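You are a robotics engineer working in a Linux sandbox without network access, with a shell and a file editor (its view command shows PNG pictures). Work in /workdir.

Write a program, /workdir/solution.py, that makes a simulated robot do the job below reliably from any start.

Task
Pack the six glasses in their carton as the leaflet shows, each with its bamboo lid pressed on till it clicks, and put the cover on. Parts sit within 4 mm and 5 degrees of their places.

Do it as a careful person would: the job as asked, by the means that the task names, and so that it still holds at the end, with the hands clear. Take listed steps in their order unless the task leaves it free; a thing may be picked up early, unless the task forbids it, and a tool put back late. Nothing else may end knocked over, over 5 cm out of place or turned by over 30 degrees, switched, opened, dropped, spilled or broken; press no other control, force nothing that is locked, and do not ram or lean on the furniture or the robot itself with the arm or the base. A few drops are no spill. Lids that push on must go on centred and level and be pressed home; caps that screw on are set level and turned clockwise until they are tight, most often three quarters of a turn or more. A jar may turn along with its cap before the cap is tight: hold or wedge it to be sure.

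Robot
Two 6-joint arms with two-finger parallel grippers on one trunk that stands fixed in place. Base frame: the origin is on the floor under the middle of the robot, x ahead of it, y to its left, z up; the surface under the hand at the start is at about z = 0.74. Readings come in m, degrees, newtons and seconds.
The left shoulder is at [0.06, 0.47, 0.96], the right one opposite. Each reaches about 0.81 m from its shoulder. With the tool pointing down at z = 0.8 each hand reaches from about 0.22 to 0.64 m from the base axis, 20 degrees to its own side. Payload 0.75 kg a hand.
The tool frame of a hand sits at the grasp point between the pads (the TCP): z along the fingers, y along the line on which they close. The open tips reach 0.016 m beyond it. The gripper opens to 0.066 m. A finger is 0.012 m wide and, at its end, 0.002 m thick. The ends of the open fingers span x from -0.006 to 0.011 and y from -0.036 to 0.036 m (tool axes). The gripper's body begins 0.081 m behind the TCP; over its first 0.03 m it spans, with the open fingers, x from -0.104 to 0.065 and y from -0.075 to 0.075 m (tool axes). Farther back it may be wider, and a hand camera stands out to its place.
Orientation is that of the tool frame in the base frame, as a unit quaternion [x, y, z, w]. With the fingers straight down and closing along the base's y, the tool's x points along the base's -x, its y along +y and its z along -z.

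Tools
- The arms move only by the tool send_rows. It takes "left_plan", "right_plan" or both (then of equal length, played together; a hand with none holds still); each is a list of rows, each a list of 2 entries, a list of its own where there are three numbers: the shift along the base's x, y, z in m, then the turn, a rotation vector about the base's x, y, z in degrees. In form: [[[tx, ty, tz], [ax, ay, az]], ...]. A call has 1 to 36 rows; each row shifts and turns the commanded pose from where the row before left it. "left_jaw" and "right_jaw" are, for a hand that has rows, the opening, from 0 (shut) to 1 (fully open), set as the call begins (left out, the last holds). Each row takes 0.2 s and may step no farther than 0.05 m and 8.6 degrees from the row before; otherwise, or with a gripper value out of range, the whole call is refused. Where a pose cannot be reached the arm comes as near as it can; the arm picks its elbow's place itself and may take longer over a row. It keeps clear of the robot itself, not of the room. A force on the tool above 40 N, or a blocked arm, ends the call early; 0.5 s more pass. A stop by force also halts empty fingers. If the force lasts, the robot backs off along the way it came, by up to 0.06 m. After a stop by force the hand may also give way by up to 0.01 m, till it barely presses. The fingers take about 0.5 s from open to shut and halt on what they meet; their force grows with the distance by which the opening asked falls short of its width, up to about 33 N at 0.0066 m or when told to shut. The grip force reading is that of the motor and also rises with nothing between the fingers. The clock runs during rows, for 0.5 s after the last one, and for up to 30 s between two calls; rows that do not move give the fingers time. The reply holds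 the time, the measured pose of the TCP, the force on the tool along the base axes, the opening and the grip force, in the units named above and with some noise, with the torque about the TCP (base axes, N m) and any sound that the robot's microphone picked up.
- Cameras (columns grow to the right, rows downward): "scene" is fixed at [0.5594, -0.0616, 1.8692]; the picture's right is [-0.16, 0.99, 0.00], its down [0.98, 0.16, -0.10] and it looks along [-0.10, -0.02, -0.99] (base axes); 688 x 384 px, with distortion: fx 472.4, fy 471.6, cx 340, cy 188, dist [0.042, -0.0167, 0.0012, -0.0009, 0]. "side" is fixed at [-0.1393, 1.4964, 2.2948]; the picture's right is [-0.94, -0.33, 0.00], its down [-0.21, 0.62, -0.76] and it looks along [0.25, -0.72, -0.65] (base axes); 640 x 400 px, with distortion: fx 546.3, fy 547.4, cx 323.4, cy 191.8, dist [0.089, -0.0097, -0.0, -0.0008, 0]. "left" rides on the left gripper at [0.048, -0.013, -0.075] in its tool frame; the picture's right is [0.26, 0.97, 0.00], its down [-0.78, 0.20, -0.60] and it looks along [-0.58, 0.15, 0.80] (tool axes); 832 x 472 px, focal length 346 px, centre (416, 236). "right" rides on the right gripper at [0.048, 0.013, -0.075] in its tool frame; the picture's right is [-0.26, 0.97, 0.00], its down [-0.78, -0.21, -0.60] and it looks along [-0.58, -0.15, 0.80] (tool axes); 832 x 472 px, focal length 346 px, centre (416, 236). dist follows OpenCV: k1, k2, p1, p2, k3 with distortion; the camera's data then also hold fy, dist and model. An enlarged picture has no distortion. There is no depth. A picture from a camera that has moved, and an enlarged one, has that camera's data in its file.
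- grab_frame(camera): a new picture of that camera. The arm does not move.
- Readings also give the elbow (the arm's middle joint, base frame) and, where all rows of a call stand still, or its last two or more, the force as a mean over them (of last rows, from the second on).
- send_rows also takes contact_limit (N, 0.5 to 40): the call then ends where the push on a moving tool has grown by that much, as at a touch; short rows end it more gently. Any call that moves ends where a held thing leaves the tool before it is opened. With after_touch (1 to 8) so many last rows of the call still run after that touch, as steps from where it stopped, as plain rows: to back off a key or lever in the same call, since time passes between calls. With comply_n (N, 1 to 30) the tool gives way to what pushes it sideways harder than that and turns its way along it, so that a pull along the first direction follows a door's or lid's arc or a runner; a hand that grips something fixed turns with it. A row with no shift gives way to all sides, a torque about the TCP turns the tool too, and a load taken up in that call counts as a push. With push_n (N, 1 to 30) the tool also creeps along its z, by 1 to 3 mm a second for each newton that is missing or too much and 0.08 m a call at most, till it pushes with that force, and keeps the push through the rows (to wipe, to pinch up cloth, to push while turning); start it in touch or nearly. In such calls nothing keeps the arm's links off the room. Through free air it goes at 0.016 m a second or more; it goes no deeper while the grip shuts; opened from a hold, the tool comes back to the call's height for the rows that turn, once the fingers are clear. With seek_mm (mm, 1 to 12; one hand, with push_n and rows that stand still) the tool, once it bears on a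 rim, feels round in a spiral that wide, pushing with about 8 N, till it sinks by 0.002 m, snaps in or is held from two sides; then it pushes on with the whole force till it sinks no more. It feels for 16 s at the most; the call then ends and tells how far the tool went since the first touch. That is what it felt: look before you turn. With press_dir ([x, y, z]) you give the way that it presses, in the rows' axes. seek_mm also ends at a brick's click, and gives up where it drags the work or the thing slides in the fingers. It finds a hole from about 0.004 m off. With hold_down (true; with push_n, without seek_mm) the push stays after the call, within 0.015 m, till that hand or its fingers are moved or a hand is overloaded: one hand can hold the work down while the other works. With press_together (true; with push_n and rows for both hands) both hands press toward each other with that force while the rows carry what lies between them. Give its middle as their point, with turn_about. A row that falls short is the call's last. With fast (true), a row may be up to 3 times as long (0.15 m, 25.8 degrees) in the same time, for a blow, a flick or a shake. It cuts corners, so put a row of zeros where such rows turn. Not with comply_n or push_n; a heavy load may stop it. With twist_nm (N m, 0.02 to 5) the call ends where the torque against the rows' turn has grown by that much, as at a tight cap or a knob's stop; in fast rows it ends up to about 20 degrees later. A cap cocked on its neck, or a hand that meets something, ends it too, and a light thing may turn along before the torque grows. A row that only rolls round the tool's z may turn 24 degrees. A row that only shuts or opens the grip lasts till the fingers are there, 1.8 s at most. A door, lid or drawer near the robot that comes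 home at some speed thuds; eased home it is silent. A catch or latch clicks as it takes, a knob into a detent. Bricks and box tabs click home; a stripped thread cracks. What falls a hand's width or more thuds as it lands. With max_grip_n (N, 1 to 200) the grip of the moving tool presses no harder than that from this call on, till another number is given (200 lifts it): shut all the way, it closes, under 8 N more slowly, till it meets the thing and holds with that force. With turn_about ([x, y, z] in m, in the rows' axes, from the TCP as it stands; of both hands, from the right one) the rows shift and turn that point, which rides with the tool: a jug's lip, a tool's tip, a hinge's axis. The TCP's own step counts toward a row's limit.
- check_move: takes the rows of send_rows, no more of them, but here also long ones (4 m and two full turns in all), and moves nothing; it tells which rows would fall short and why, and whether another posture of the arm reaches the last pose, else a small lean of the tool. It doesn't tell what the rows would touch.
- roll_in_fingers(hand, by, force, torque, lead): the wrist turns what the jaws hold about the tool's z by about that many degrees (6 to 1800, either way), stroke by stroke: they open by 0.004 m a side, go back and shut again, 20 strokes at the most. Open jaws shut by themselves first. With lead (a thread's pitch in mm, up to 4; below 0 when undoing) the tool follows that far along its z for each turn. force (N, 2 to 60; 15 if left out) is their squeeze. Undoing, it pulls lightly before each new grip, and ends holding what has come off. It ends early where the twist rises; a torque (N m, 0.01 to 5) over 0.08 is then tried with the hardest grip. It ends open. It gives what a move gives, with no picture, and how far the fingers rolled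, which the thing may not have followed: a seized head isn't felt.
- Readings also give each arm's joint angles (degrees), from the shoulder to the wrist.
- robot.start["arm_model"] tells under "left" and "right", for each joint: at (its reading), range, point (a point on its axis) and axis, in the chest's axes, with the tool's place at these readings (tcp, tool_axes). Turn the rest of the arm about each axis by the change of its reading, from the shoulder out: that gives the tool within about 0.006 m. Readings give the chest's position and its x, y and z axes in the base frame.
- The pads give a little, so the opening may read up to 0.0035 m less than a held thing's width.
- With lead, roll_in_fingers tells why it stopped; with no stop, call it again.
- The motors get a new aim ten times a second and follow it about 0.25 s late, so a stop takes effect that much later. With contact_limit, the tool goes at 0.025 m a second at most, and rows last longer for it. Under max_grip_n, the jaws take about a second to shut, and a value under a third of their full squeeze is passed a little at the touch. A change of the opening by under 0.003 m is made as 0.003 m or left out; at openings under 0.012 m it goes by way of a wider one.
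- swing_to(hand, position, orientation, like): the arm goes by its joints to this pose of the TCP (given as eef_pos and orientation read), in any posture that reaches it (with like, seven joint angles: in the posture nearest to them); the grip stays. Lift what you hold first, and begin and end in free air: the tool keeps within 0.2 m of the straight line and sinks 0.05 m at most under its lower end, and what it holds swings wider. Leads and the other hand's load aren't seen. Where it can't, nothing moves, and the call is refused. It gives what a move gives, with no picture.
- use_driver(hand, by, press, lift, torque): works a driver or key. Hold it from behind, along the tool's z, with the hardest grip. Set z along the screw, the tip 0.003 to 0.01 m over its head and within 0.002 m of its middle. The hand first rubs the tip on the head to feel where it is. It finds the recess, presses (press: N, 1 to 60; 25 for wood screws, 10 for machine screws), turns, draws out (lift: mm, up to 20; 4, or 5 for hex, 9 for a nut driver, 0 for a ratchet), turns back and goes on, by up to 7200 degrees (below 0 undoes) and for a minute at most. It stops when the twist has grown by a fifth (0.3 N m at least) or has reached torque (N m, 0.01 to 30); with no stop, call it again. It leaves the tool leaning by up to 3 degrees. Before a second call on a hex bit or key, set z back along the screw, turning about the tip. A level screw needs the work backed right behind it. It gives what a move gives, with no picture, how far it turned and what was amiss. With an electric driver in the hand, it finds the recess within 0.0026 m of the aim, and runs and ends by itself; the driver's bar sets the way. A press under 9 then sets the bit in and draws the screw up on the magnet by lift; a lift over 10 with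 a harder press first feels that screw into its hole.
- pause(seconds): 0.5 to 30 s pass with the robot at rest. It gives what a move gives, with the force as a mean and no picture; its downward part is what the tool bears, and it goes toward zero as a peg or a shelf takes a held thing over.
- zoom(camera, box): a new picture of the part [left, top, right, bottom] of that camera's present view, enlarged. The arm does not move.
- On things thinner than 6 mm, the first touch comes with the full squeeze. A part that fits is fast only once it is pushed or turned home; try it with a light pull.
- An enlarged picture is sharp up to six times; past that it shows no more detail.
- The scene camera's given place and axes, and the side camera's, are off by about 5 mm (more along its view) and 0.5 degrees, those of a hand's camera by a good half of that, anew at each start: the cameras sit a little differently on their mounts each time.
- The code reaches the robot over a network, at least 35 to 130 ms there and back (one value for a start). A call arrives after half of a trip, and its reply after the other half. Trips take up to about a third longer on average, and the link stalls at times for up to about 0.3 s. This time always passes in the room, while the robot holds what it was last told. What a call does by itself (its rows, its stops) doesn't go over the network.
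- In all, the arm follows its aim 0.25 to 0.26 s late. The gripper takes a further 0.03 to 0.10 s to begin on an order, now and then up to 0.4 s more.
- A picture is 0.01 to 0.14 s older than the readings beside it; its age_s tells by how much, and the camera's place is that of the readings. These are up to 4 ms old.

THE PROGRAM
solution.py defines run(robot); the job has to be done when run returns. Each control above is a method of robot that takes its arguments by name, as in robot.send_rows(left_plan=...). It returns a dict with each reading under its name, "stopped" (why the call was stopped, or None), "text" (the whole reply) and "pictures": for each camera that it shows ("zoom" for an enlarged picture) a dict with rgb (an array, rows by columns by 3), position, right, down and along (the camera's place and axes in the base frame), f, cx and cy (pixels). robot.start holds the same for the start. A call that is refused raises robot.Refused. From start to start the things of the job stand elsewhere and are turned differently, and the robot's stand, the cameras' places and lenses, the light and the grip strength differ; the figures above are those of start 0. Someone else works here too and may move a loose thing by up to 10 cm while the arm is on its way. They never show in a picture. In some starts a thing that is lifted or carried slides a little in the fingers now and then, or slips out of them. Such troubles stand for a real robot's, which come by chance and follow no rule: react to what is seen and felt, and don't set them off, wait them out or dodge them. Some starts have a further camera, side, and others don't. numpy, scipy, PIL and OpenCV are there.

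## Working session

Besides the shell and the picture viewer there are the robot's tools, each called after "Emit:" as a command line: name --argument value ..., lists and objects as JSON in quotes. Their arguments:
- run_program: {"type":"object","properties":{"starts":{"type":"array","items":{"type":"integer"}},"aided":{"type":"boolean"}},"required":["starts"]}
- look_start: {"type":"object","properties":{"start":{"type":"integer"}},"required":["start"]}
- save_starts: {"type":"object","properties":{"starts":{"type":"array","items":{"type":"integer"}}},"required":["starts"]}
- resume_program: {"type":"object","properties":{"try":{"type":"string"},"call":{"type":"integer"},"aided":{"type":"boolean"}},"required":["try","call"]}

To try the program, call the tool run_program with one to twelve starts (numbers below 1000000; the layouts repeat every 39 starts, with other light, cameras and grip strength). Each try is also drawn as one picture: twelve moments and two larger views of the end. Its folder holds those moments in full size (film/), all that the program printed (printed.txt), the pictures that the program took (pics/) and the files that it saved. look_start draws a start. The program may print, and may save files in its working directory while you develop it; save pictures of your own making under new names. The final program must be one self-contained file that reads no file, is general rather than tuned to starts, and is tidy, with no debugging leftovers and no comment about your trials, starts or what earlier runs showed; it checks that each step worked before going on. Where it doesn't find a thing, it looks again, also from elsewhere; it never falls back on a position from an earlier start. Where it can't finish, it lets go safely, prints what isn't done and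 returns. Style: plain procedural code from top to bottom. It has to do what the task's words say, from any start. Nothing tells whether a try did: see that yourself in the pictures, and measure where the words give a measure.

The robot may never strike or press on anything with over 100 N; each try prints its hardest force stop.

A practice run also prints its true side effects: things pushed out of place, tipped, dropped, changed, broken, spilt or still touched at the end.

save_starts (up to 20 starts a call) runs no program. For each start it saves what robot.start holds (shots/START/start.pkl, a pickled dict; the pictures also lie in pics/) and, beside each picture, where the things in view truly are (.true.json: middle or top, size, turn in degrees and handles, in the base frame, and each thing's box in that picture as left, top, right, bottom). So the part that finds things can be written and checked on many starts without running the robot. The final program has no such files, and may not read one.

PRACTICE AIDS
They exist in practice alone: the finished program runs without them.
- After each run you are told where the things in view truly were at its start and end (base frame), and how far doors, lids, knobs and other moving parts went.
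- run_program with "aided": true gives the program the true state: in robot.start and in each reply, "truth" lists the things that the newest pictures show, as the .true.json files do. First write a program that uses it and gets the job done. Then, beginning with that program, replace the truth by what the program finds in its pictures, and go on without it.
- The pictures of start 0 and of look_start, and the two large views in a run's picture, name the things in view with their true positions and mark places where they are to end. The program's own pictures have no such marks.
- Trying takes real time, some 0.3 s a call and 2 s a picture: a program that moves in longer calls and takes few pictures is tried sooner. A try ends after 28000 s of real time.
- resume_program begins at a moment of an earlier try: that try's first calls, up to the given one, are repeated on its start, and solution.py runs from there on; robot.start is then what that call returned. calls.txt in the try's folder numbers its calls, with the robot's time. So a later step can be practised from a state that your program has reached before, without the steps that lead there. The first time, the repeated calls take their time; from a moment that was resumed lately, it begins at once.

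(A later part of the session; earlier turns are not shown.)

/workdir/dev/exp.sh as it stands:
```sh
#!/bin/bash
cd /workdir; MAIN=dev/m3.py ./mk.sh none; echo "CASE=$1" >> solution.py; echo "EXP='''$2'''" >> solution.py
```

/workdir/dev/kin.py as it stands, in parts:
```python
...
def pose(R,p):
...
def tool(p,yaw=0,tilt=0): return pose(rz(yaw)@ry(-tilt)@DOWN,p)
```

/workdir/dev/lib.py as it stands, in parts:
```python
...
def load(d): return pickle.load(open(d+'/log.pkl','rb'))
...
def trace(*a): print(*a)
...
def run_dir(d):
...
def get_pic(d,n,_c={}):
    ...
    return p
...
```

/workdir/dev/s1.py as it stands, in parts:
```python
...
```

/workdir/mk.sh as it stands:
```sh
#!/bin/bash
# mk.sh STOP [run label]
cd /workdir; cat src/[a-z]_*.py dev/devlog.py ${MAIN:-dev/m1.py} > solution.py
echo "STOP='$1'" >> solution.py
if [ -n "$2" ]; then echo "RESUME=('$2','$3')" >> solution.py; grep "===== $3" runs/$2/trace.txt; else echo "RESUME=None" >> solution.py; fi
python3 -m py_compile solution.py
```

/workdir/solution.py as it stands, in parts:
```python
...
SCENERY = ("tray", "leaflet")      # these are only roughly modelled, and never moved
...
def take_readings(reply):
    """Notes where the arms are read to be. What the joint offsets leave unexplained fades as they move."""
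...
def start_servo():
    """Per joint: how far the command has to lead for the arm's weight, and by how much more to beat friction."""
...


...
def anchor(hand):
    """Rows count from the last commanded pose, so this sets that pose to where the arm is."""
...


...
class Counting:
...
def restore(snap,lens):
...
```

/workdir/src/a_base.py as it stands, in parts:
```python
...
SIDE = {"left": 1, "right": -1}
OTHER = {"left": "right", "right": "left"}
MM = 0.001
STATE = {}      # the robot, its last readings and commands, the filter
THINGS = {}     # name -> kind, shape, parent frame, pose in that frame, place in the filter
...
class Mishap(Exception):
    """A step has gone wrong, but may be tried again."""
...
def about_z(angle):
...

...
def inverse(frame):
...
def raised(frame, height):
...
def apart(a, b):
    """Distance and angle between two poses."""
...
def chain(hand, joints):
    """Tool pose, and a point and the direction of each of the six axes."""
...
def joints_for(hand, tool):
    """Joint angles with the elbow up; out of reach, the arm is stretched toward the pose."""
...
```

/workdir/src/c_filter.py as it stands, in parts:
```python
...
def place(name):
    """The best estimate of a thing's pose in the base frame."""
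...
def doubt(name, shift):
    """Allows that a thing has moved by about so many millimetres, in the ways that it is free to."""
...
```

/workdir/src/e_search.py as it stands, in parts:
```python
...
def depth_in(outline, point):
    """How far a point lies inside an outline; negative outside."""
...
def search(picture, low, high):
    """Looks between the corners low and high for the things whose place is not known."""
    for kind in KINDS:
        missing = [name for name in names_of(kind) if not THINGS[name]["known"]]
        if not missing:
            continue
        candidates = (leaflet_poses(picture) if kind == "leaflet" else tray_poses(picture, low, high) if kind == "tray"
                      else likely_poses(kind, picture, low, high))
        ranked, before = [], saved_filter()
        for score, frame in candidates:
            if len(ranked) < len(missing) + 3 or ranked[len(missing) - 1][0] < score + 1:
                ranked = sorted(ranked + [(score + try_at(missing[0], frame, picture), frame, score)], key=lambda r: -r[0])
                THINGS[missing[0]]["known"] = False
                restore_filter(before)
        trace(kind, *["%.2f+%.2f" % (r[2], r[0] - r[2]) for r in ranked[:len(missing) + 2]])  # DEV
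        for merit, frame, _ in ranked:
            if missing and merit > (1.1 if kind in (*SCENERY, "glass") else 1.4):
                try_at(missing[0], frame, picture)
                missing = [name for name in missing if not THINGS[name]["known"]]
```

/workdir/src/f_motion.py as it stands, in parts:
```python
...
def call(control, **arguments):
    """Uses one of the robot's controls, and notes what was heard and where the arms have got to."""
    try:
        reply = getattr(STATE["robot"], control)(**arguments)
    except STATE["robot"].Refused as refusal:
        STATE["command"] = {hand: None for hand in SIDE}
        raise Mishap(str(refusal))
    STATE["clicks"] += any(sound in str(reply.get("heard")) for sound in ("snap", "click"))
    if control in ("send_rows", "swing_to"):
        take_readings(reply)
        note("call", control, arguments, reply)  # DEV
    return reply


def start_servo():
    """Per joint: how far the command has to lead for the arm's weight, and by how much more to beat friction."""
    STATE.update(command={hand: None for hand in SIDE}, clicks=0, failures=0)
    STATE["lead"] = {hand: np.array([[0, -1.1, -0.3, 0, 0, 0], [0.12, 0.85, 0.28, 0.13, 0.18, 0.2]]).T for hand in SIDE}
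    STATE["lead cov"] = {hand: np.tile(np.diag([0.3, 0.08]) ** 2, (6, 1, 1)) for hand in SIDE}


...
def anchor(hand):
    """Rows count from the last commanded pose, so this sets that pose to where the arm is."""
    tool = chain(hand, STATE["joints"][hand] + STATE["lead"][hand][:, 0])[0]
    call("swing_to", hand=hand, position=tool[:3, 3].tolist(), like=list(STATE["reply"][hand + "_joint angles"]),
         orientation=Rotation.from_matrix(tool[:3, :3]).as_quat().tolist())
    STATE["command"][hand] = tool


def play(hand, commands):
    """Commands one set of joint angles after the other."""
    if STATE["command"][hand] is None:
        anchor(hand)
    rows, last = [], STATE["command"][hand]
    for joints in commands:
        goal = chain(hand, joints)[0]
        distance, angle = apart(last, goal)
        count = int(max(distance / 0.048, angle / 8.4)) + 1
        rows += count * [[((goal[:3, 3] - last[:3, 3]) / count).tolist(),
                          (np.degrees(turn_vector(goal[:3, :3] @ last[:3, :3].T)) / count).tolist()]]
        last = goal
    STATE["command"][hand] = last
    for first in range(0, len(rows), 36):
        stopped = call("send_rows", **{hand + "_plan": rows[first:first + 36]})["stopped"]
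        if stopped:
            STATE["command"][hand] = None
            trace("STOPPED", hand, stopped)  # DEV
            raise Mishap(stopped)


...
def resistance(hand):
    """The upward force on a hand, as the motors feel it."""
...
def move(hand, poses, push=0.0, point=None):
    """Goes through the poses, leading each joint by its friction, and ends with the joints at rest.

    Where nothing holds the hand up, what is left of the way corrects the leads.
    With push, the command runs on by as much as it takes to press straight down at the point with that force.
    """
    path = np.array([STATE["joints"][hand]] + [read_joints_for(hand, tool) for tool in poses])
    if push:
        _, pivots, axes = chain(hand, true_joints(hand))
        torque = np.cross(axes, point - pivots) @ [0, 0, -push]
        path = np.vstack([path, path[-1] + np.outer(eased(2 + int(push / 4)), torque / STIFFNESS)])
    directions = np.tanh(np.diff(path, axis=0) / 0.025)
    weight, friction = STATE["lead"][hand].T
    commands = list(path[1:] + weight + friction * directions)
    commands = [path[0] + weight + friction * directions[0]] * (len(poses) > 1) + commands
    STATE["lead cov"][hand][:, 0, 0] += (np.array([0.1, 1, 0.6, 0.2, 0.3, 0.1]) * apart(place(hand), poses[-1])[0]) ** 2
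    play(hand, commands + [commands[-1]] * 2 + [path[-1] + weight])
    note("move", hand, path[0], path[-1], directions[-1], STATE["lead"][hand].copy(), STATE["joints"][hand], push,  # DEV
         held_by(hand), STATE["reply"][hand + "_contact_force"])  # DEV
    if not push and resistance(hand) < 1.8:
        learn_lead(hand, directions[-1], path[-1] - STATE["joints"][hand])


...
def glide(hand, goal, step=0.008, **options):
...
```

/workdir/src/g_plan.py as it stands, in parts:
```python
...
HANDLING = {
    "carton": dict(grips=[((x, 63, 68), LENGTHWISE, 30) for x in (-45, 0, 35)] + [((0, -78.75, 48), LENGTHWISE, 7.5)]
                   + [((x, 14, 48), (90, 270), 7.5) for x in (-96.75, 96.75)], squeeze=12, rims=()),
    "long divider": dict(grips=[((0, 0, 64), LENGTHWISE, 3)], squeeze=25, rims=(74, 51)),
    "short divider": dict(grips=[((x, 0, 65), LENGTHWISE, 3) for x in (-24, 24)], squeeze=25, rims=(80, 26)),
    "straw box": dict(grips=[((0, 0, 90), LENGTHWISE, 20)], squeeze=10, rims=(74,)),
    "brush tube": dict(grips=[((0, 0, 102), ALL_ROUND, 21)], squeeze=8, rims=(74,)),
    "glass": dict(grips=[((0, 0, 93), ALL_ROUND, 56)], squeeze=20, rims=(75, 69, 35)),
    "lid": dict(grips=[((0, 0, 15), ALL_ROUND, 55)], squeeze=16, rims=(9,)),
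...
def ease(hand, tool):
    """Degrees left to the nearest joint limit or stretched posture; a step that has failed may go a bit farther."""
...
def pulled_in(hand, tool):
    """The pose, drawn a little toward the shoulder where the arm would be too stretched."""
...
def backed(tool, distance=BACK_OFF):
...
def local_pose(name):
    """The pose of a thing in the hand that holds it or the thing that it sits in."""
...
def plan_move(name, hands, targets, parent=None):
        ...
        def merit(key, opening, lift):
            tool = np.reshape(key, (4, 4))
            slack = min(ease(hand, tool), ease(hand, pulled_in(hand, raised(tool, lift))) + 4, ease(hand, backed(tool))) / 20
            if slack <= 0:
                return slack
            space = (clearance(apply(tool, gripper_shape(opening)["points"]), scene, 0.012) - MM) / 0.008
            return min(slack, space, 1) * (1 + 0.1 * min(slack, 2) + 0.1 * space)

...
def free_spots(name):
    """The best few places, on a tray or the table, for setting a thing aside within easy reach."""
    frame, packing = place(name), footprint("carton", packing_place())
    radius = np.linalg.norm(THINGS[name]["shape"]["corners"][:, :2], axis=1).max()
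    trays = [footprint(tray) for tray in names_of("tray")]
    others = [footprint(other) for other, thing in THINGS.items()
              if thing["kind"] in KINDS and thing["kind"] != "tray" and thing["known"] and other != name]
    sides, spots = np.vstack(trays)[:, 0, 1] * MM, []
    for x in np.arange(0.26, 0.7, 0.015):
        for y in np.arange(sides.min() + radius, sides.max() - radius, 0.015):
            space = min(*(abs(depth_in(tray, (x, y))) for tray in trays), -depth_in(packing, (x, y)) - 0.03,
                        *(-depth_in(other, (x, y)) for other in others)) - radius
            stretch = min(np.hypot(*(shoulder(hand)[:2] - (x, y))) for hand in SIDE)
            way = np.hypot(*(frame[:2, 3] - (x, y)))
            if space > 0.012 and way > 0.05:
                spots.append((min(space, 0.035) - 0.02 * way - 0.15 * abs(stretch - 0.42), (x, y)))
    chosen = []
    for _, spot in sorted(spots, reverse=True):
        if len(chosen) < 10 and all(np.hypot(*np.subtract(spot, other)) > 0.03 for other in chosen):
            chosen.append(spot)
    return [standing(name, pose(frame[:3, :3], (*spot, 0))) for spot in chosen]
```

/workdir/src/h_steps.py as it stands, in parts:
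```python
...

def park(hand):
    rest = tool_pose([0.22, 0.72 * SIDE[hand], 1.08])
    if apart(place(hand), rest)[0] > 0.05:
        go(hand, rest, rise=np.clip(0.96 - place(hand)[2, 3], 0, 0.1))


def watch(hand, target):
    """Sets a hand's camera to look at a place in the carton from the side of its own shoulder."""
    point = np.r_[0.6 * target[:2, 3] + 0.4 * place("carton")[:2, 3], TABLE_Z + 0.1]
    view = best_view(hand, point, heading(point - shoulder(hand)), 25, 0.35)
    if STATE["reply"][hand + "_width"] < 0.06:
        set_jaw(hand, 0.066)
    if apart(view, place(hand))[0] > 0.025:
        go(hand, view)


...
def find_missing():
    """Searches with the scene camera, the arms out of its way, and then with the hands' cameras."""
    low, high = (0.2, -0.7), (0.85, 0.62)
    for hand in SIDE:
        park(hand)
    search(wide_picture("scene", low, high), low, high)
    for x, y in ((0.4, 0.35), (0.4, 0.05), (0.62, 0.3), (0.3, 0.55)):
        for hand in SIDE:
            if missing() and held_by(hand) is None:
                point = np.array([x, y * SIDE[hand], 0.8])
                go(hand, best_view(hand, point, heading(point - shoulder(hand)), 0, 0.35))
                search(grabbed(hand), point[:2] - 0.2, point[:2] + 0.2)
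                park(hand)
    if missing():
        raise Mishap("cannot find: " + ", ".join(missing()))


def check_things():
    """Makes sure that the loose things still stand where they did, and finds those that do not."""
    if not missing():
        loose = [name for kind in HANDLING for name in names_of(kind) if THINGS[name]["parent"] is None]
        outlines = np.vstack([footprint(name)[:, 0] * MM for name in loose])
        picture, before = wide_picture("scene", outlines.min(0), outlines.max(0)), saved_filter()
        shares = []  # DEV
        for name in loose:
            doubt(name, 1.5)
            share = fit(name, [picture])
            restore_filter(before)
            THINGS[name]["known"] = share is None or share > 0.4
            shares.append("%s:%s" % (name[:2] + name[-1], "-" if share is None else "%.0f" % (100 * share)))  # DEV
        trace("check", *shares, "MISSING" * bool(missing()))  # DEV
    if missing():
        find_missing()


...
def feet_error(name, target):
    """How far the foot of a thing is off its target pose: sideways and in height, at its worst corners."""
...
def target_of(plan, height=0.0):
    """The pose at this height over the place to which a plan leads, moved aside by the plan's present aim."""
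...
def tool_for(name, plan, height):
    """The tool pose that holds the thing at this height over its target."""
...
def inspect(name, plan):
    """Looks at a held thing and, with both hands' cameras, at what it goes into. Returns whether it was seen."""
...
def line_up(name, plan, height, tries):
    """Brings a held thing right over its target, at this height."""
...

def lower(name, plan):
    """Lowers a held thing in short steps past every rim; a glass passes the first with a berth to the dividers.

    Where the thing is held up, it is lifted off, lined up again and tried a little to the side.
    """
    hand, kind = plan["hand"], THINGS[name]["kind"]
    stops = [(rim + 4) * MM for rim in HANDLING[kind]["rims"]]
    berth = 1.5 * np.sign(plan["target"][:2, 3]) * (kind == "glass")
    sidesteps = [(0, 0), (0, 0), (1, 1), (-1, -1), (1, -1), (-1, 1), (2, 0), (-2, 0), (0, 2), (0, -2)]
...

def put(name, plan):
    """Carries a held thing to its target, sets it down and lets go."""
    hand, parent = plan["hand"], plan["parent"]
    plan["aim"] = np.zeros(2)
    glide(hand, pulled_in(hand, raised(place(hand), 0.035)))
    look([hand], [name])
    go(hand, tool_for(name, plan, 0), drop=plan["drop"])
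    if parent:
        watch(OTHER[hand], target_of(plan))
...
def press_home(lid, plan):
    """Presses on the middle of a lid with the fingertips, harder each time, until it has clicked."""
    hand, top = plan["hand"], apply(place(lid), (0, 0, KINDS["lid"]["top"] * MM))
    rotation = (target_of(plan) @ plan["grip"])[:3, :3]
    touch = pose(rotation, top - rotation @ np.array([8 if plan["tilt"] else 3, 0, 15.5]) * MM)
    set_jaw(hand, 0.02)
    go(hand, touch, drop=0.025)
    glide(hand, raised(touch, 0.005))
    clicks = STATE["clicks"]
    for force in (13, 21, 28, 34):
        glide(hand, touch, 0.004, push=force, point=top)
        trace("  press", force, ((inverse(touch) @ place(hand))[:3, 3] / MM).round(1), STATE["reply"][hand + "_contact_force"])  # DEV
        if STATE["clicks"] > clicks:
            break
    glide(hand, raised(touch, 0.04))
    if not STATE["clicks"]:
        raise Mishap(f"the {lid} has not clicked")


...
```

```bash
cd /workdir; python3 - <<'E'
import re
def sub(f,a,b,n=1):
    s=open(f).read(); assert s.count(a)>=1,(f,a); assert n==0 or s.count(a)==n,(f,a,s.count(a)); open(f,'w').write(s.replace(a,b))
# 1 free spots
sub('src/g_plan.py','''    sides, spots = np.vstack(trays)[:, 0, 1] * MM, []
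    for x in np.arange(0.26, 0.7, 0.015):
        for y in np.arange(sides.min() + radius, sides.max() - radius, 0.015):
            space = min(*(abs(depth_in(tray, (x, y))) for tray in trays), -depth_in(packing, (x, y)) - 0.03,
                        *(-depth_in(other, (x, y)) for other in others)) - radius
''','''    area, spots = cv2.convexHull(np.vstack(trays)), []
    for x in np.arange(0.2, 0.8, 0.015):
        for y in np.arange(-0.7, 0.7, 0.015):
            space = min(depth_in(area, (x, y)), *(abs(depth_in(tray, (x, y))) for tray in trays),
                        -depth_in(packing, (x, y)) - 0.03, *(-depth_in(other, (x, y)) for other in others)) - radius
''')
sub('src/g_plan.py','"""The best few places, on a tray or the table, for setting a thing aside within easy reach."""','"""The best few places, on the trays or between them, for setting a thing aside within easy reach."""')
# 3a reach above the rim
sub('src/g_plan.py','''            slack = min(ease(hand, tool), ease(hand, pulled_in(hand, raised(tool, lift))) + 4, ease(hand, backed(tool))) / 20
''','''            slack = min(ease(hand, tool), ease(hand, backed(tool)), ease(hand, raised(tool, lift - 0.02)) + 2,
                        ease(hand, pulled_in(hand, raised(tool, lift))) + 4) / 20
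''')
sub('src/g_plan.py','squeeze=20, rims=(75, 69, 35)','squeeze=28, rims=(75, 69, 35)')
# 3c
sub('src/f_motion.py','''    tool = chain(hand, STATE["joints"][hand] + STATE["lead"][hand][:, 0])[0]
    call("swing_to", hand=hand, position=tool[:3, 3].tolist(), like=list(STATE["reply"][hand + "_joint angles"]),
''','''    tool = pulled_in(hand, chain(hand, STATE["joints"][hand] + STATE["lead"][hand][:, 0])[0])
    call("swing_to", hand=hand, position=tool[:3, 3].tolist(), like=np.insert(joints_for(hand, tool), 2, 0).tolist(),
''')
sub('src/f_motion.py','''            STATE["command"][hand] = None
            trace("STOPPED"''','''            STATE["command"] = dict.fromkeys(SIDE)
            trace("STOPPED"''')
sub('src/f_motion.py','STATE["command"] = {hand: None for hand in SIDE}','STATE["command"] = dict.fromkeys(SIDE)')
sub('src/f_motion.py','command={hand: None for hand in SIDE}','command=dict.fromkeys(SIDE)')
sub('src/f_motion.py','''    if not push and resistance(hand) < 1.8:
''','''    if apart(place(hand), poses[-1])[0] > 0.03 or apart(place(hand), poses[-1])[1] > 10:
        STATE["command"][hand] = None
        raise Mishap(f"the {hand} hand has not got to where it was sent")
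    if not push and resistance(hand) < 1.8:
''')
sub('src/i_job.py','''        try:
            check_things()
''','''        try:
            if failures:
                park_both()
            check_things()
''')
sub('src/h_steps.py','''def watch(hand, target):''','''def park_both():
    """Parks the lower hand first, for the other may be in its way less than the other way round."""
    for hand in sorted(SIDE, key=lambda hand: place(hand)[2, 3]):
        park(hand)


def watch(hand, target):''')
sub('src/h_steps.py','''    for hand in SIDE:
        park(hand)
    search(''','''    park_both()
    search(''')
sub('src/h_steps.py','''                park(hand)
                park(OTHER[hand])
''','''                park_both()
''')
sub('src/h_steps.py','"""Parks the lower hand first, for the other may be in its way less than the other way round."""','"""Parks the hands, the one that is lower and nearer to the work first."""')
# 3b
sub('src/h_steps.py','for force in (13, 21, 28, 34):','for force in (13, 21) if clicks else (13, 21, 27, 31):')
E
python3 - <<'E'
s=open('/workdir/src/h_steps.py').read()
a=s.index('def lower(name, plan):'); b=s.index('def put(name, plan):')
new='''def lift_off(name, plan, height):
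    """Lifts a thing that is held up to this height over its target. A glass is twisted, lest it drag a divider along."""
    hand = plan["hand"]
    if THINGS[name]["kind"] == "glass":
        loose = target_of(plan, feet_error(name, target_of(plan))[1] + 1.5 * MM)
        twisted = [loose @ pose(about_z(angle)) @ inverse(local_pose(name)) for angle in (20, -20)]
        glide(hand, max(twisted, key=lambda tool: ease(hand, tool)), 0.004)
    glide(hand, raised(place(hand), max(height - feet_error(name, target_of(plan))[1], 0) + 2 * MM), 0.005)
    doubt(name, 1)
    inspect(name, plan)


def lower(name, plan):
    """Lowers a held thing in short steps past every rim; a glass keeps a berth to the dividers meanwhile.

    Where the thing is held up, it is lifted off, lined up again and tried a little to the side.
    """
    hand, kind = plan["hand"], THINGS[name]["kind"]
    rims = np.array(HANDLING[kind]["rims"]) * MM
    stops = list(rims + 4 * MM)
    berth = 1.5 * np.sign(plan["target"][:2, 3].round(3)) * (kind == "glass")
    sidesteps = [(0, 0), (0, 0), (1, 1), (-1, -1), (1, -1), (-1, 1), (2, 0), (-2, 0), (0, 2), (0, -2)]
    level, stalls = stops[0], 0
    for _ in range(60):
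        plan["aim"] = (1.2 * np.array(sidesteps[0]) + berth) * MM
        if level in stops:
            line_up(name, plan, level, 6 if level == stops[0] else 3)
        height = feet_error(name, target_of(plan))[1]
        if height < rims[-1] - 3 * MM:
            plan["aim"] -= berth * MM
        if height < 7 * MM:
            plan["aim"] = np.zeros(2)
            return
        passing = any(abs(height - stop) < 5 * MM for stop in stops) or level in stops
        ahead = [stop for stop in stops if stop < min(level, height - 2 * MM)]
        level = max(height - (9 if passing or stalls else 14) * MM, 3 * MM, *ahead)
        glide(hand, tool_for(name, plan, level), 0.004)
        if passing:
            inspect(name, plan)
        reached = feet_error(name, target_of(plan))[1]
        borne = resistance(hand) > 3 or (resistance(hand) > 1 and np.abs(reached - rims).min() < 1.2 * MM)
        stalls = stalls + 1 + borne if reached - level > max(3.5 * MM, 0.5 * (height - level)) else 0
        if stalls: trace("  stall", stalls, "%.1f to %.1f reached %.1f" % (height / MM, level / MM, reached / MM), resistance(hand))  # DEV
        if stalls >= 2:
            level, stalls = min([stop for stop in stops if stop > reached + MM], default=stops[0]), 0
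            lift_off(name, plan, level)
            sidesteps.pop(0)
            if not sidesteps:
                break
        elif stalls:
            level = reached
    raise Mishap(f"the {name} does not go in")


'''
open('/workdir/src/h_steps.py','w').write(s[:a]+new+s[b:])
E
cd dev; python3 - <<'E'
from lib import *
lens,L=load(run_dir('021_start40'))
for e in L[5:400:60]:
    if e[0]=='call':
        r=e[4]
        for h in SIDE:
            T=pose(Rotation.from_quat(r[h+'_orientation']).as_matrix(),r[h+'_eef_pos']); print(r[h+'_joint angles'],joints_for(h,T).round(1))
# how large do pose errors after a move get in good runs
import glob
W=[]
for d in glob.glob('/workdir/runs/021_start*'):
    if d.endswith('40'): continue
    for e in load(d)[1]:
        if e[0]=='move' and not e[8]:
            a=apart(chain(e[2],e[4])[0],chain(e[2],e[7])[0]); W.append((a[0]/MM,a[1],d[-2:],e[1]))
print(sorted(W)[-8:]); print(sorted(W,key=lambda w:w[1])[-8:])
E
```

```text
[59.1, -10.1, 0.0, 114.5, 1.5, 49.6, -0.6] [ 59.1 -10.2 114.6   1.5  49.6  -0.6]
[56.1, 45.4, 0.0, 66.1, 1.0, 68.3, -126.0] [  56.1   45.2   66.2    1.1   68.3 -126. ]
[59.1, -10.2, 0.0, 114.5, 1.5, 49.6, -0.7] [ 59.  -10.4 114.6   1.6  49.5  -0.8]
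[49.2, 41.0, 0.0, 75.3, 8.7, 56.5, -46.8] [ 49.2  40.8  75.4   8.7  56.5 -46.6]
[59.1, -10.3, 0.0, 114.5, 1.5, 49.6, -0.7] [ 59.  -10.4 114.6   1.6  49.6  -0.8]
[55.0, 33.4, 0.0, 87.8, 8.3, 50.7, -41.1] [ 55.   33.3  88.    8.4  50.6 -41.2]
[60.3, -3.0, 0.0, 106.0, 1.7, 49.8, -0.9] [ 60.3  -3.1 106.1   1.7  49.8  -0.8]
[49.8, 33.2, 0.0, 83.7, 0.9, 62.9, -132.6] [  49.8   33.1   83.9    0.9   62.8 -132.6]
[(np.float64(11.929790621221173), np.float64(1.0273637361682202), '47', 304), (np.float64(12.121942628656463), np.float64(0.9630380565965857), '61', 663), (np.float64(12.171432162998919), np.float64(1.14363617320273), '39', 670), (np.float64(12.985445814192989), np.float64(1.1010210453056972), '51', 320), (np.float64(13.032999808534427), np.float64(1.0117637737300738), '49', 688), (np.float64(13.56418239866313), np.float64(1.2854015938040402), '49', 689), (np.float64(15.982223826515423), np.float64(1.5436341434602732), '47', 14), (np.float64(19.55599886902867), np.float64(1.609340802265883), '39', 664)]
[(np.float64(11.628972551925134), np.float64(1.4105385467962734), '49', 695), (np.float64(6.441733789701144), np.float64(1.413413661415065), '45', 618), (np.float64(6.592624269136508), np.float64(1.4299344608010833), '42', 626), (np.float64(6.25125976838283), np.float64(1.4703803452327684), '61', 731), (np.float64(6.650753517735378), np.float64(1.4888277392971976), '61', 60), (np.float64(15.982223826515423), np.float64(1.5436341434602732), '47', 14), (np.float64(19.55599886902867), np.float64(1.609340802265883), '39', 664), (np.float64(7.66502032129381), np.float64(1.6519970930811894), '45', 23)]
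```

```bash
cd /workdir; dev/exp.sh "('021_start64',475,'glass 3',(0,-45))" "plan['aim']=np.array([0,-1.5])*MM;lift_off(name,plan,0.039);R('lifted');line_up(name,plan,0.039,3);R('lined');to(30,0,-1.5);R('down')"
```

```text
(no output)
```

Emit:
resume_program --try "021_start64" --call 475

```text
start 64: the program ran to its end; ended at 659 s after 16 calls; force stops 0; side effects: six glass is still touched; picture: runs/024_start64/film.png
truly, at the start (base frame, m): six-cell carton middle [0.443, -0.126, 0.779], turned -97.0 degrees; small can glass middle [0.471, 0.284, 0.801], turned 88.0 degrees; small can glass middle [0.472, 0.167, 0.801], turned -93.0 degrees; small can glass middle [0.594, -0.026, 0.796], turned -3.0 degrees; small can glass middle [0.557, 0.281, 0.801], turned -152.0 degrees; small can glass middle [0.553, 0.186, 0.801], turned -112.0 degrees; small can glass middle [0.7, 0.123, 0.796], turned 13.0 degrees; long divider middle [0.385, -0.385, 0.785], turned -90.0 degrees; short divider middle [0.347, -0.385, 0.785], turned -90.0 degrees; short divider middle [0.309, -0.385, 0.785], turned -90.0 degrees; straw box middle [0.51, -0.532, 0.795], turned 0.0 degrees; brush tube middle [0.35, -0.525, 0.801], turned 90.0 degrees; carton cover middle [0.51, -0.38, 0.796], turned -90.0 degrees; small bamboo lid middle [0.385, 0.287, 0.753], turned 88.0 degrees; small bamboo lid middle [0.381, 0.192, 0.753], turned 143.0 degrees; small bamboo lid middle [0.45, 0.084, 0.753], turned 151.0 degrees
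truly, at the end (base frame, m): six-cell carton middle [0.35, -0.069, 0.779], turned 179.0 degrees; small can glass middle [0.415, -0.089, 0.8], turned 118.0 degrees; small can glass middle [0.351, -0.088, 0.8], turned -164.0 degrees; small can glass middle [0.594, -0.026, 0.796], turned -3.0 degrees; small can glass middle [0.557, 0.281, 0.801], turned -152.0 degrees; small can glass middle [0.351, -0.022, 0.83], turned -127.0 degrees; small can glass middle [0.7, 0.123, 0.796], turned 13.0 degrees; long divider middle [0.351, -0.055, 0.784], turned -1.0 degrees; short divider middle [0.319, -0.055, 0.784], turned 89.0 degrees; short divider middle [0.382, -0.056, 0.784], turned 88.0 degrees; straw box middle [0.364, -0.131, 0.794], turned 179.0 degrees; brush tube middle [0.27, -0.13, 0.8], turned -78.0 degrees; carton cover middle [0.51, -0.38, 0.796], turned -90.0 degrees; small bamboo lid middle [0.385, 0.287, 0.753], turned 88.0 degrees; small bamboo lid middle [0.381, 0.192, 0.753], turned 143.0 degrees; small bamboo lid middle [0.45, 0.084, 0.753], turned 151.0 degrees
start foot [ -1.  -42.4  38.6] lean 0.5 div [ -0.8 -12.8   4.3] C [352.5 -68. ] 179.4 F [-1.7, 2.6, 2.4]
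lifted foot [  1.2 -47.7  44.8] lean 0.6 div [ -0.7 -13.2   4.7] C [352.4 -68.1] 179.4 F [0.2, -0.1, -2.5]
lined foot [  0.4 -46.6  43.5] lean 0.3 div [  0.4 -13.5   4.3] C [352.4 -68.1] 179.4 F [-0.9, 1.7, -1.4]
down foot [  0.5 -46.9  34.7] lean 0.2 div [ -0.5 -13.3   4.7] C [352.3 -68.2] 179.4 F [-0.3, 0.8, -1.7]
```

```bash
cd /workdir; dev/exp.sh "('021_start39',524,'$(grep -A30 '===== glass2' runs/021_start39/trace.txt | grep -o 'plan glass [0-9]' | head -1 | cut -c6-)',(0,-45))" "plan['aim']=np.array([0,-1.5])*MM;lift_off(name,plan,0.039);R('lifted');line_up(name,plan,0.039,3);R('lined');to(30,0,-1.5);R('down')"; tail -2 solution.py; sed -n '/===== glass2/,/stall 3/p' runs/021_start39/trace.txt | grep -v ' look' | cut -c1-150; head -40 runs/021_start39/trace.txt | cut -c1-200
```

```text
CASE=('021_start39',524,'glass 1',(0,-45))
EXP='''plan['aim']=np.array([0,-1.5])*MM;lift_off(name,plan,0.039);R('lifted');line_up(name,plan,0.039,3);R('lined');to(30,0,-1.5);R('down')'''
 476   691 ===== glass2
 482   691 check can:60 gl1:99 gl2:96 gl4:84 gl5:73 li1:98 li2:100 li3:- li4:- li5:100 li6:- cor:100 
 482   691 plan glass 1 left tilt 10 score 1.06 yaw -45 to -45
 490   704  at grip [-1.4 -0.5 -0.8]
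 491   706  width 54.7 16.9
 496   713   off 2.6 height 98.5 lean 0.4 Fz -0.6 slip [ 1.22 -0.08  2.09] [ 0.15  0.66 -0.  ]
 502   720   off 0.7 height 81.0 lean 0.4 Fz -1.6 slip [ 1.31 -0.08  1.97] [ 0.17  0.53 -0.01]
 505   722   off 2.0 height 79.3 lean 0.6 Fz -2.4 slip [ 1.34 -0.07  1.89] [ 0.2   0.44 -0.02]
 505   722   stall 1 81.0 to 73.0 reached 79.3 -2.4
 508   724   off 0.3 height 70.1 lean 0.2 Fz -1.1 slip [ 1.41 -0.07  1.8 ] [ 0.18  0.44 -0.03]
 511   725   off 0.8 height 74.0 lean 0.0 Fz -1.5 slip [ 1.42 -0.07  1.78] [ 0.16  0.38 -0.05]
 514   728   off 0.7 height 64.5 lean 0.1 Fz 0.1 slip [ 1.42 -0.06  1.7 ] [ 0.2   0.36 -0.07]
 519   733   off 0.7 height 38.5 lean 0.3 Fz -0.3 slip [ 1.49 -0.04  1.39] [ 0.34  0.3  -0.08]
 522   736   off 2.6 height 34.2 lean 0.7 Fz 2.1 slip [ 1.56 -0.02  1.23] [ 0.44  0.17 -0.09]
 522   736   stall 1 38.5 to 29.5 reached 34.2 2.1
 525   738   off 3.3 height 34.4 lean 0.7 Fz 4.4 slip [ 1.71 -0.01  1.15] [ 0.44  0.48 -0.09]
 525   738   stall 3 34.2 to 25.2 reached 34.4 4.4
   0     0 ===== calibrate
  15    13 tray patch [352. 312.]
  15    13 tray patch [314. 354.]
  15    13 tray 0.98+0.61 0.96+0.44
  15    13 leaflet 0.80+0.45 0.80+0.45 0.80+0.15
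  15    13 carton 0.52+0.87 0.44+0.52 0.38+0.42
  15    13 cover 0.83+0.99 0.61+0.82 0.58+0.68
  15    13 long divider 0.86+0.93 0.64+0.55 0.63+0.38
  15    13 short divider 0.81+0.95 0.82+0.93 0.79+0.39 0.76+0.41
  15    13 straw box 0.74+0.81 0.57+0.51 0.56+0.50
  15    13 brush tube 0.87+0.83 0.61+0.32 0.57+0.28
  15    13 glass 0.87+0.97 0.84+0.95 0.82+0.95 0.55+0.85 0.61+0.77 0.55+0.76 0.39+0.32 0.36+0.32
  15    13 lid 0.81+0.93 0.82+0.91 0.83+0.90 0.82+0.89 0.84+0.82 0.80+0.86 0.49+0.00 0.48+0.00
  17    29 carton
  17    29 glass 0.43+0.29
  20    38 carton
  20    38 glass
  23    49 carton
  23    49 glass 0.49+0.00
  26    61 carton 0.48+0.90 0.38+0.44
  26    61 glass 0.41+0.25
  29    73 carton
  29    73 glass 0.80+0.00
  32    84 carton
  32    84 glass
  35    93 carton
  35    93 glass
  38   100 carton
  38   100 glass
  39   104 MISHAP cannot find: carton, glass 6
  50   104 carton 0.51+0.88 0.45+0.53 0.38+0.51
  50   104 glass 0.58+0.73 0.87+0.00 0.83+0.00
  52   113 carton
  55   122 carton
  58   133 carton
  61   145 carton 0.42+0.91 0.42+0.54 0.36+0.51
  64   157 carton
  67   168 carton
  70   177 carton
  73   184 carton
```

```bash
cd /workdir/dev; cat s4.py; python3 - <<'E'
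from lib import *
p=get_pic('021_start39',15); cv2.imwrite('/workdir/v/a.png',p['rgb'][:,:,::-1]); print(p['rgb'].shape)
E
sed -n 40,75p ../runs/021_start39/trace.txt | cut -c1-160
```

```text
from s1 import *
import lib
G=lib.__dict__
for k in os.environ:
    if k.startswith('P_'): G[k[2:]]=eval(os.environ[k])
if 'TINT' in G: KINDS['straw box']['tint']=G['TINT']
KS=os.environ.get('K','straw box,glass,lid').split(',')
ALL=SUR+[('018_start7',7),('018_start28',28)]
def extra(d):
    lens,L=load(run_dir(d)); return [e[1] for e in L if e[0]=='pic' and e[2]['png'] is not None and e[2]['camera']=='side camera'][:1]
for d,s in ALL:
  for n in [first_pic(d)]+(extra(d) if os.environ.get('SIDE') else []):
    p=get_pic(d,n); T=summ.truth(s%39); STATE.setdefault('failures',0)
    for t in THINGS.values():
        if t['kind'] in KINDS: t['known']=False
    out=[]; G['trace']=lambda *a: out.append(' '.join(map(str,a))) if a[0] in KS else 0
    search(p,(0.2,-0.7),(0.85,0.62))
    off=np.array([t['centre'][:2] for t in T if t['name']=='carton cover'][0])-place('cover')[:2,3]
    bad=[]
    for name,t in THINGS.items():
        if t['kind'] in HANDLING and t['known']:
            e=min([np.linalg.norm(place(name)[:2,3]+off-u['centre'][:2]) for u in T if KN.get(u['name'],u['name'])==t['kind']] or [0])
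            if e>0.011 and not (t['kind']=='lid' and place(name)[0,3]<0.42): bad.append((name,round(e*1e3),place(name)[:2,3].round(2)))
    print(s,p['camera'][:4],'|'.join(out),'MISSING' if missing() else '',*missing(),'BAD' if bad else '',*bad,flush=True)
(1270, 1733, 3)
  73   184 carton
  74   188 MISHAP cannot find: carton
  85   188 carton 0.58+0.88 0.45+0.53 0.40+0.50
  87   199 calibrate left 0.93 0.89 0.94 - - - - - - -
  89   203 calibrate left 0.97 0.88 0.98 0.99 - - 0.92 - - -
  91   207 calibrate left 0.87 0.95 0.83 0.73 - - - - - -
  93   211 calibrate left 0.97 0.88 0.79 - - - - - - -
 101   219 check can:86 lor:92 sh1:95 sh2:93 stx:85 bre:81 gl1:96 gl2:94 gl3:91 gl4:85 gl5:74 gl6:76 li1:97 li2:92 li3:98 li4:98 li5:94 li6:94 cor:99 
 103   226 calibrate right 0.95 0.93 1.00 - - - 0.89 0.83 0.89 -
 105   230 calibrate right 0.95 0.94 - - 0.83 0.94 0.99 - - -
 107   234 calibrate right 0.98 0.96 0.99 0.93 - - - - - -
 109   238 calibrate right 0.92 0.95 0.98 - - - 0.85 - - -
 110   245 ===== carton
 116   245 check can:86 lor:93 sh1:94 sh2:93 stx:83 bre:80 gl1:97 gl2:94 gl3:93 gl4:84 gl5:74 gl6:75 li1:98 li2:93 li3:97 li4:97 li5:95 li6:95 cor:99 
 116   245 plan carton right tilt 0 score 6.54 yaw -267 to -270
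 119   253  look right carton:0.94
 121   255  look right carton:0.90
 123   259  at grip [-0.7 -0.1  0.2]
 124   261  width 7.0 23.7
 126   263  look right carton:0.91
 128   266  look right carton:0.85
 128   266   off 1.5 height 22.0 lean 0.4 Fz -2.3 slip [ 2.2   0.16 -0.79] [-0.44  0.62  0.1 ]
 130   270   push 1.5 [0.87 0.49] -0.1
 131   270  look right carton:0.88
 131   270   off 1.1 height 1.0 lean 0.4 Fz -0.1 slip [ 2.13  0.15 -0.82] [-0.35  0.93  0.09]
 136   276  look right carton:0.92
 136   276 placed carton off 0.8 height 0.0 lean 0.0
 136   276 ===== long
 142   276 check can:88 lor:94 sh1:95 sh2:92 stx:85 bre:80 gl1:97 gl2:93 gl3:93 gl4:83 gl5:74 gl6:73 li1:98 li2:94 li3:98 li4:98 li5:100 li6:96 cor:99 
 142   276 plan long divider right tilt 0 score 1.80 yaw -270 to -179
 146   288  look right long divider:0.91
 149   291  look right long divider:0.88
 151   295  at grip [0.8 0.1 1.1]
 152   296  width 2.0 29.6
 154   298  look right long divider:0.82
 157   304  look left right carton:0.93 long divider:0.78
```

View /workdir/v/a.png

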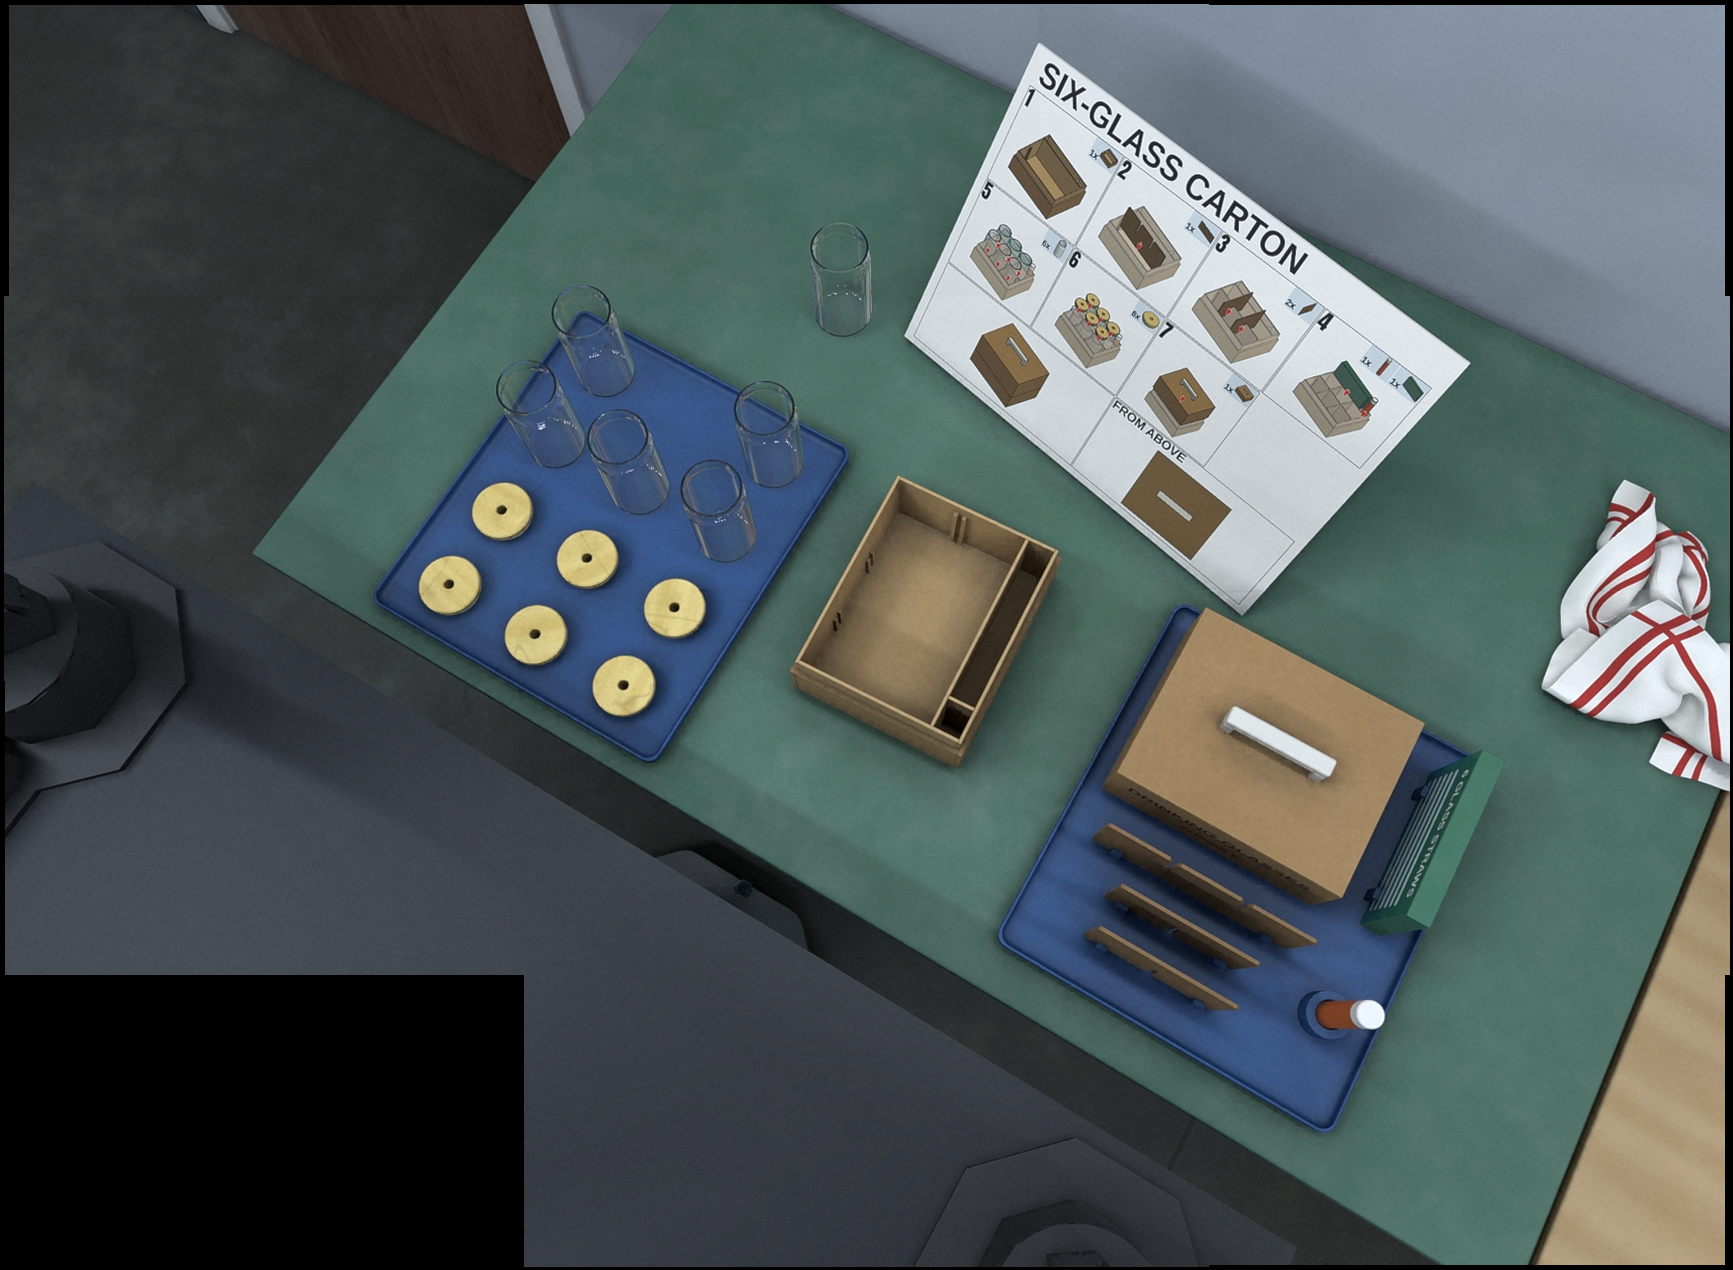

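```bash
cd /workdir; python3 - <<'E'
import glob,re
cnt={'tray':2,'carton':1,'cover':1,'long divider':1,'short divider':2,'straw box':1,'brush tube':1,'glass':6,'lid':6}
for k,c in cnt.items():
    T=[];F=[]
    for d in sorted(glob.glob('runs/02[01]_start*')):
        for l in open(d+'/trace.txt'):
            m=re.match(r'\s*\d+\s+\d+ '+k+r' ((\d\.\d\d\+\d\.\d\d ?)+)$',l)
            if m:
                v=m.group(1).split(); T+=v[c-1:c]; F+=v[c:c+1]; break
    print(k,'TRUE',sorted(T,key=eval)[:6],'FALSE',sorted(F,key=eval)[-5:])
E
```

```text
tray TRUE ['0.97+0.30', '0.96+0.44', '0.95+0.51', '0.92+0.54', '0.98+0.50', '0.99+0.50'] FALSE []
carton TRUE ['0.52+0.87', '0.48+0.96', '0.56+0.96', '0.60+0.93', '0.62+0.92', '0.59+0.95'] FALSE ['0.46+0.54', '0.50+0.52', '0.43+0.59', '0.52+0.54', '0.49+0.59']
cover TRUE ['0.82+0.99', '0.83+0.99', '0.83+0.99', '0.85+0.99', '0.84+1.00', '0.84+1.00'] FALSE ['0.61+0.57', '0.58+0.65', '0.64+0.62', '0.61+0.69', '0.61+0.82']
long divider TRUE ['0.72+0.98', '0.80+0.94', '0.82+0.94', '0.84+0.93', '0.85+0.93', '0.86+0.93'] FALSE ['0.79+0.00', '0.79+0.00', '0.79+0.00', '0.81+0.00', '0.64+0.55']
short divider TRUE ['0.87+0.84', '0.86+0.87', '0.82+0.93', '0.88+0.88', '0.85+0.92', '0.82+0.96'] FALSE ['0.85+0.00', '0.87+0.00', '0.82+0.33', '0.79+0.39', '0.87+0.41']
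straw box TRUE ['0.71+0.83', '0.74+0.81', '0.68+0.88', '0.71+0.86', '0.79+0.79', '0.66+0.94'] FALSE ['0.57+0.64', '0.68+0.56', '0.74+0.51', '0.65+0.76', '0.69+0.84']
brush tube TRUE ['0.84+0.73', '0.80+0.79', '0.87+0.73', '0.84+0.76', '0.79+0.83', '0.86+0.80'] FALSE ['0.58+0.27', '0.59+0.27', '0.58+0.34', '0.61+0.32', '0.61+0.36']
glass TRUE ['0.50+0.76', '0.55+0.76', '0.60+0.92', '0.61+0.94', '0.79+0.94', '0.80+0.94'] FALSE ['0.41+0.32', '0.42+0.37', '0.39+0.40', '0.42+0.48', '0.45+0.47']
lid TRUE ['0.81+0.78', '0.84+0.82', '0.80+0.86', '0.80+0.86', '0.85+0.86', '0.82+0.91'] FALSE ['0.49+0.00', '0.51+0.00', '0.52+0.00', '0.53+0.00', '0.40+0.24']
```

Emit:
resume_program --try "021_start39" --call 525

```text
start 39: the program ran to its end; ended at 755 s after 17 calls; force stops 0; side effects: six glass is still touched; picture: runs/025_start39/film.png
truly, at the start (base frame, m): six-cell carton middle [0.476, -0.124, 0.779], turned -177.0 degrees; small can glass middle [0.461, 0.271, 0.801], turned 90.0 degrees; small can glass middle [0.462, 0.176, 0.801], turned 130.0 degrees; small can glass middle [0.462, 0.081, 0.801], turned 170.0 degrees; small can glass middle [0.547, 0.271, 0.801], turned -150.0 degrees; small can glass middle [0.721, 0.109, 0.796], turned -178.0 degrees; small can glass middle [0.548, 0.081, 0.801], turned -70.0 degrees; long divider middle [0.385, -0.435, 0.785], turned -90.0 degrees; short divider middle [0.347, -0.435, 0.785], turned -90.0 degrees; short divider middle [0.309, -0.435, 0.785], turned -90.0 degrees; straw box middle [0.51, -0.582, 0.795], turned 0.0 degrees; brush tube middle [0.35, -0.575, 0.801], turned 90.0 degrees; carton cover middle [0.51, -0.43, 0.796], turned -90.0 degrees; small bamboo lid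 middle [0.375, 0.27, 0.753], turned 90.0 degrees; small bamboo lid middle [0.376, 0.175, 0.753], turned 145.0 degrees; small bamboo lid middle [0.376, 0.08, 0.753], turned -160.0 degrees
truly, at the end (base frame, m): six-cell carton middle [0.35, -0.085, 0.779], turned 180.0 degrees; small can glass middle [0.415, -0.103, 0.8], turned -14.0 degrees; small can glass middle [0.349, -0.102, 0.8], turned 161.0 degrees; small can glass middle [0.349, -0.039, 0.832], turned 170.0 degrees; small can glass middle [0.547, 0.271, 0.801], turned -150.0 degrees; small can glass middle [0.721, 0.109, 0.796], turned -178.0 degrees; small can glass middle [0.548, 0.081, 0.801], turned -70.0 degrees; long divider middle [0.349, -0.072, 0.784], turned 0.0 degrees; short divider middle [0.318, -0.072, 0.784], turned -91.0 degrees; short divider middle [0.38, -0.072, 0.784], turned 88.0 degrees; straw box middle [0.363, -0.148, 0.794], turned 0.0 degrees; brush tube middle [0.27, -0.147, 0.8], turned -75.0 degrees; carton cover middle [0.51, -0.43, 0.796], turned -90.0 degrees; small bamboo lid middle [0.375, 0.27, 0.753], turned 90.0 degrees; small bamboo lid middle [0.376, 0.175, 0.753], turned 145.0 degrees; small bamboo lid middle [0.376, 0.08, 0.753], turned -160.0 degrees
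start foot [ -1.2 -42.3  38.2] lean 0.5 div [  0.2 -13.5   4.1] C [344.6 -85.9] -179.8 F [0.4, -0.4, 4.4]
lifted foot [ -0.4 -44.2  45. ] lean 0.4 div [  0.3 -13.3   4.4] C [344.4 -85.9] 180.0 F [-2.6, 3.7, -1.8]
lined foot [ -0.  -45.7  42.1] lean 0.5 div [ -1.2 -13.1   4.2] C [344.4 -85.8] -180.0 F [-1.2, 1.5, -1.9]
down foot [  1.1 -46.6  36.1] lean 0.0 div [  0.6 -13.2   4.3] C [344.3 -86. ] 180.0 F [-2.9, 5.4, -2.2]
```

```bash
cd /workdir; python3 - <<'E'
s=open('src/e_search.py').read()
s=s.replace('''merit > (1.1 if kind in (*SCENERY, "glass") else 1.4):''','''merit > (1.1 if kind in (*SCENERY, "glass") else 1.2 if kind == "carton" else 1.4):''')
open('src/e_search.py','w').write(s)
E
cat > dev/m4.py <<'E'
def run(robot):
    d,n=CASE
    robot=Counting(robot,n); lens,L=pickle.load(open(f'/workdir/runs/{d}/log.pkl','rb'))
    STATE['robot']=robot; restore([e for e in L if e[0]=='pic' and e[1]<=n][-1][3],lens); del L
    take_readings(robot.start); STATE['command']=dict.fromkeys(SIDE)
    J=lambda t:print(t,*[STATE['reply'][h+'_joint angles'] for h in SIDE],*[STATE['reply'][h+'_eef_pos'] for h in SIDE])
    exec(EXP)
E
MAIN=dev/m4.py ./mk.sh none; cat >> solution.py <<'E'
CASE=('021_start40',839)
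EXP='''start_servo();J('start');anchor('right');J('anchored')
for k in range(3):
    try: park_both(); J('parked'); break
    except Mishap as m: print(m); J('fail')
'''
E
```

```text
(no output)
```

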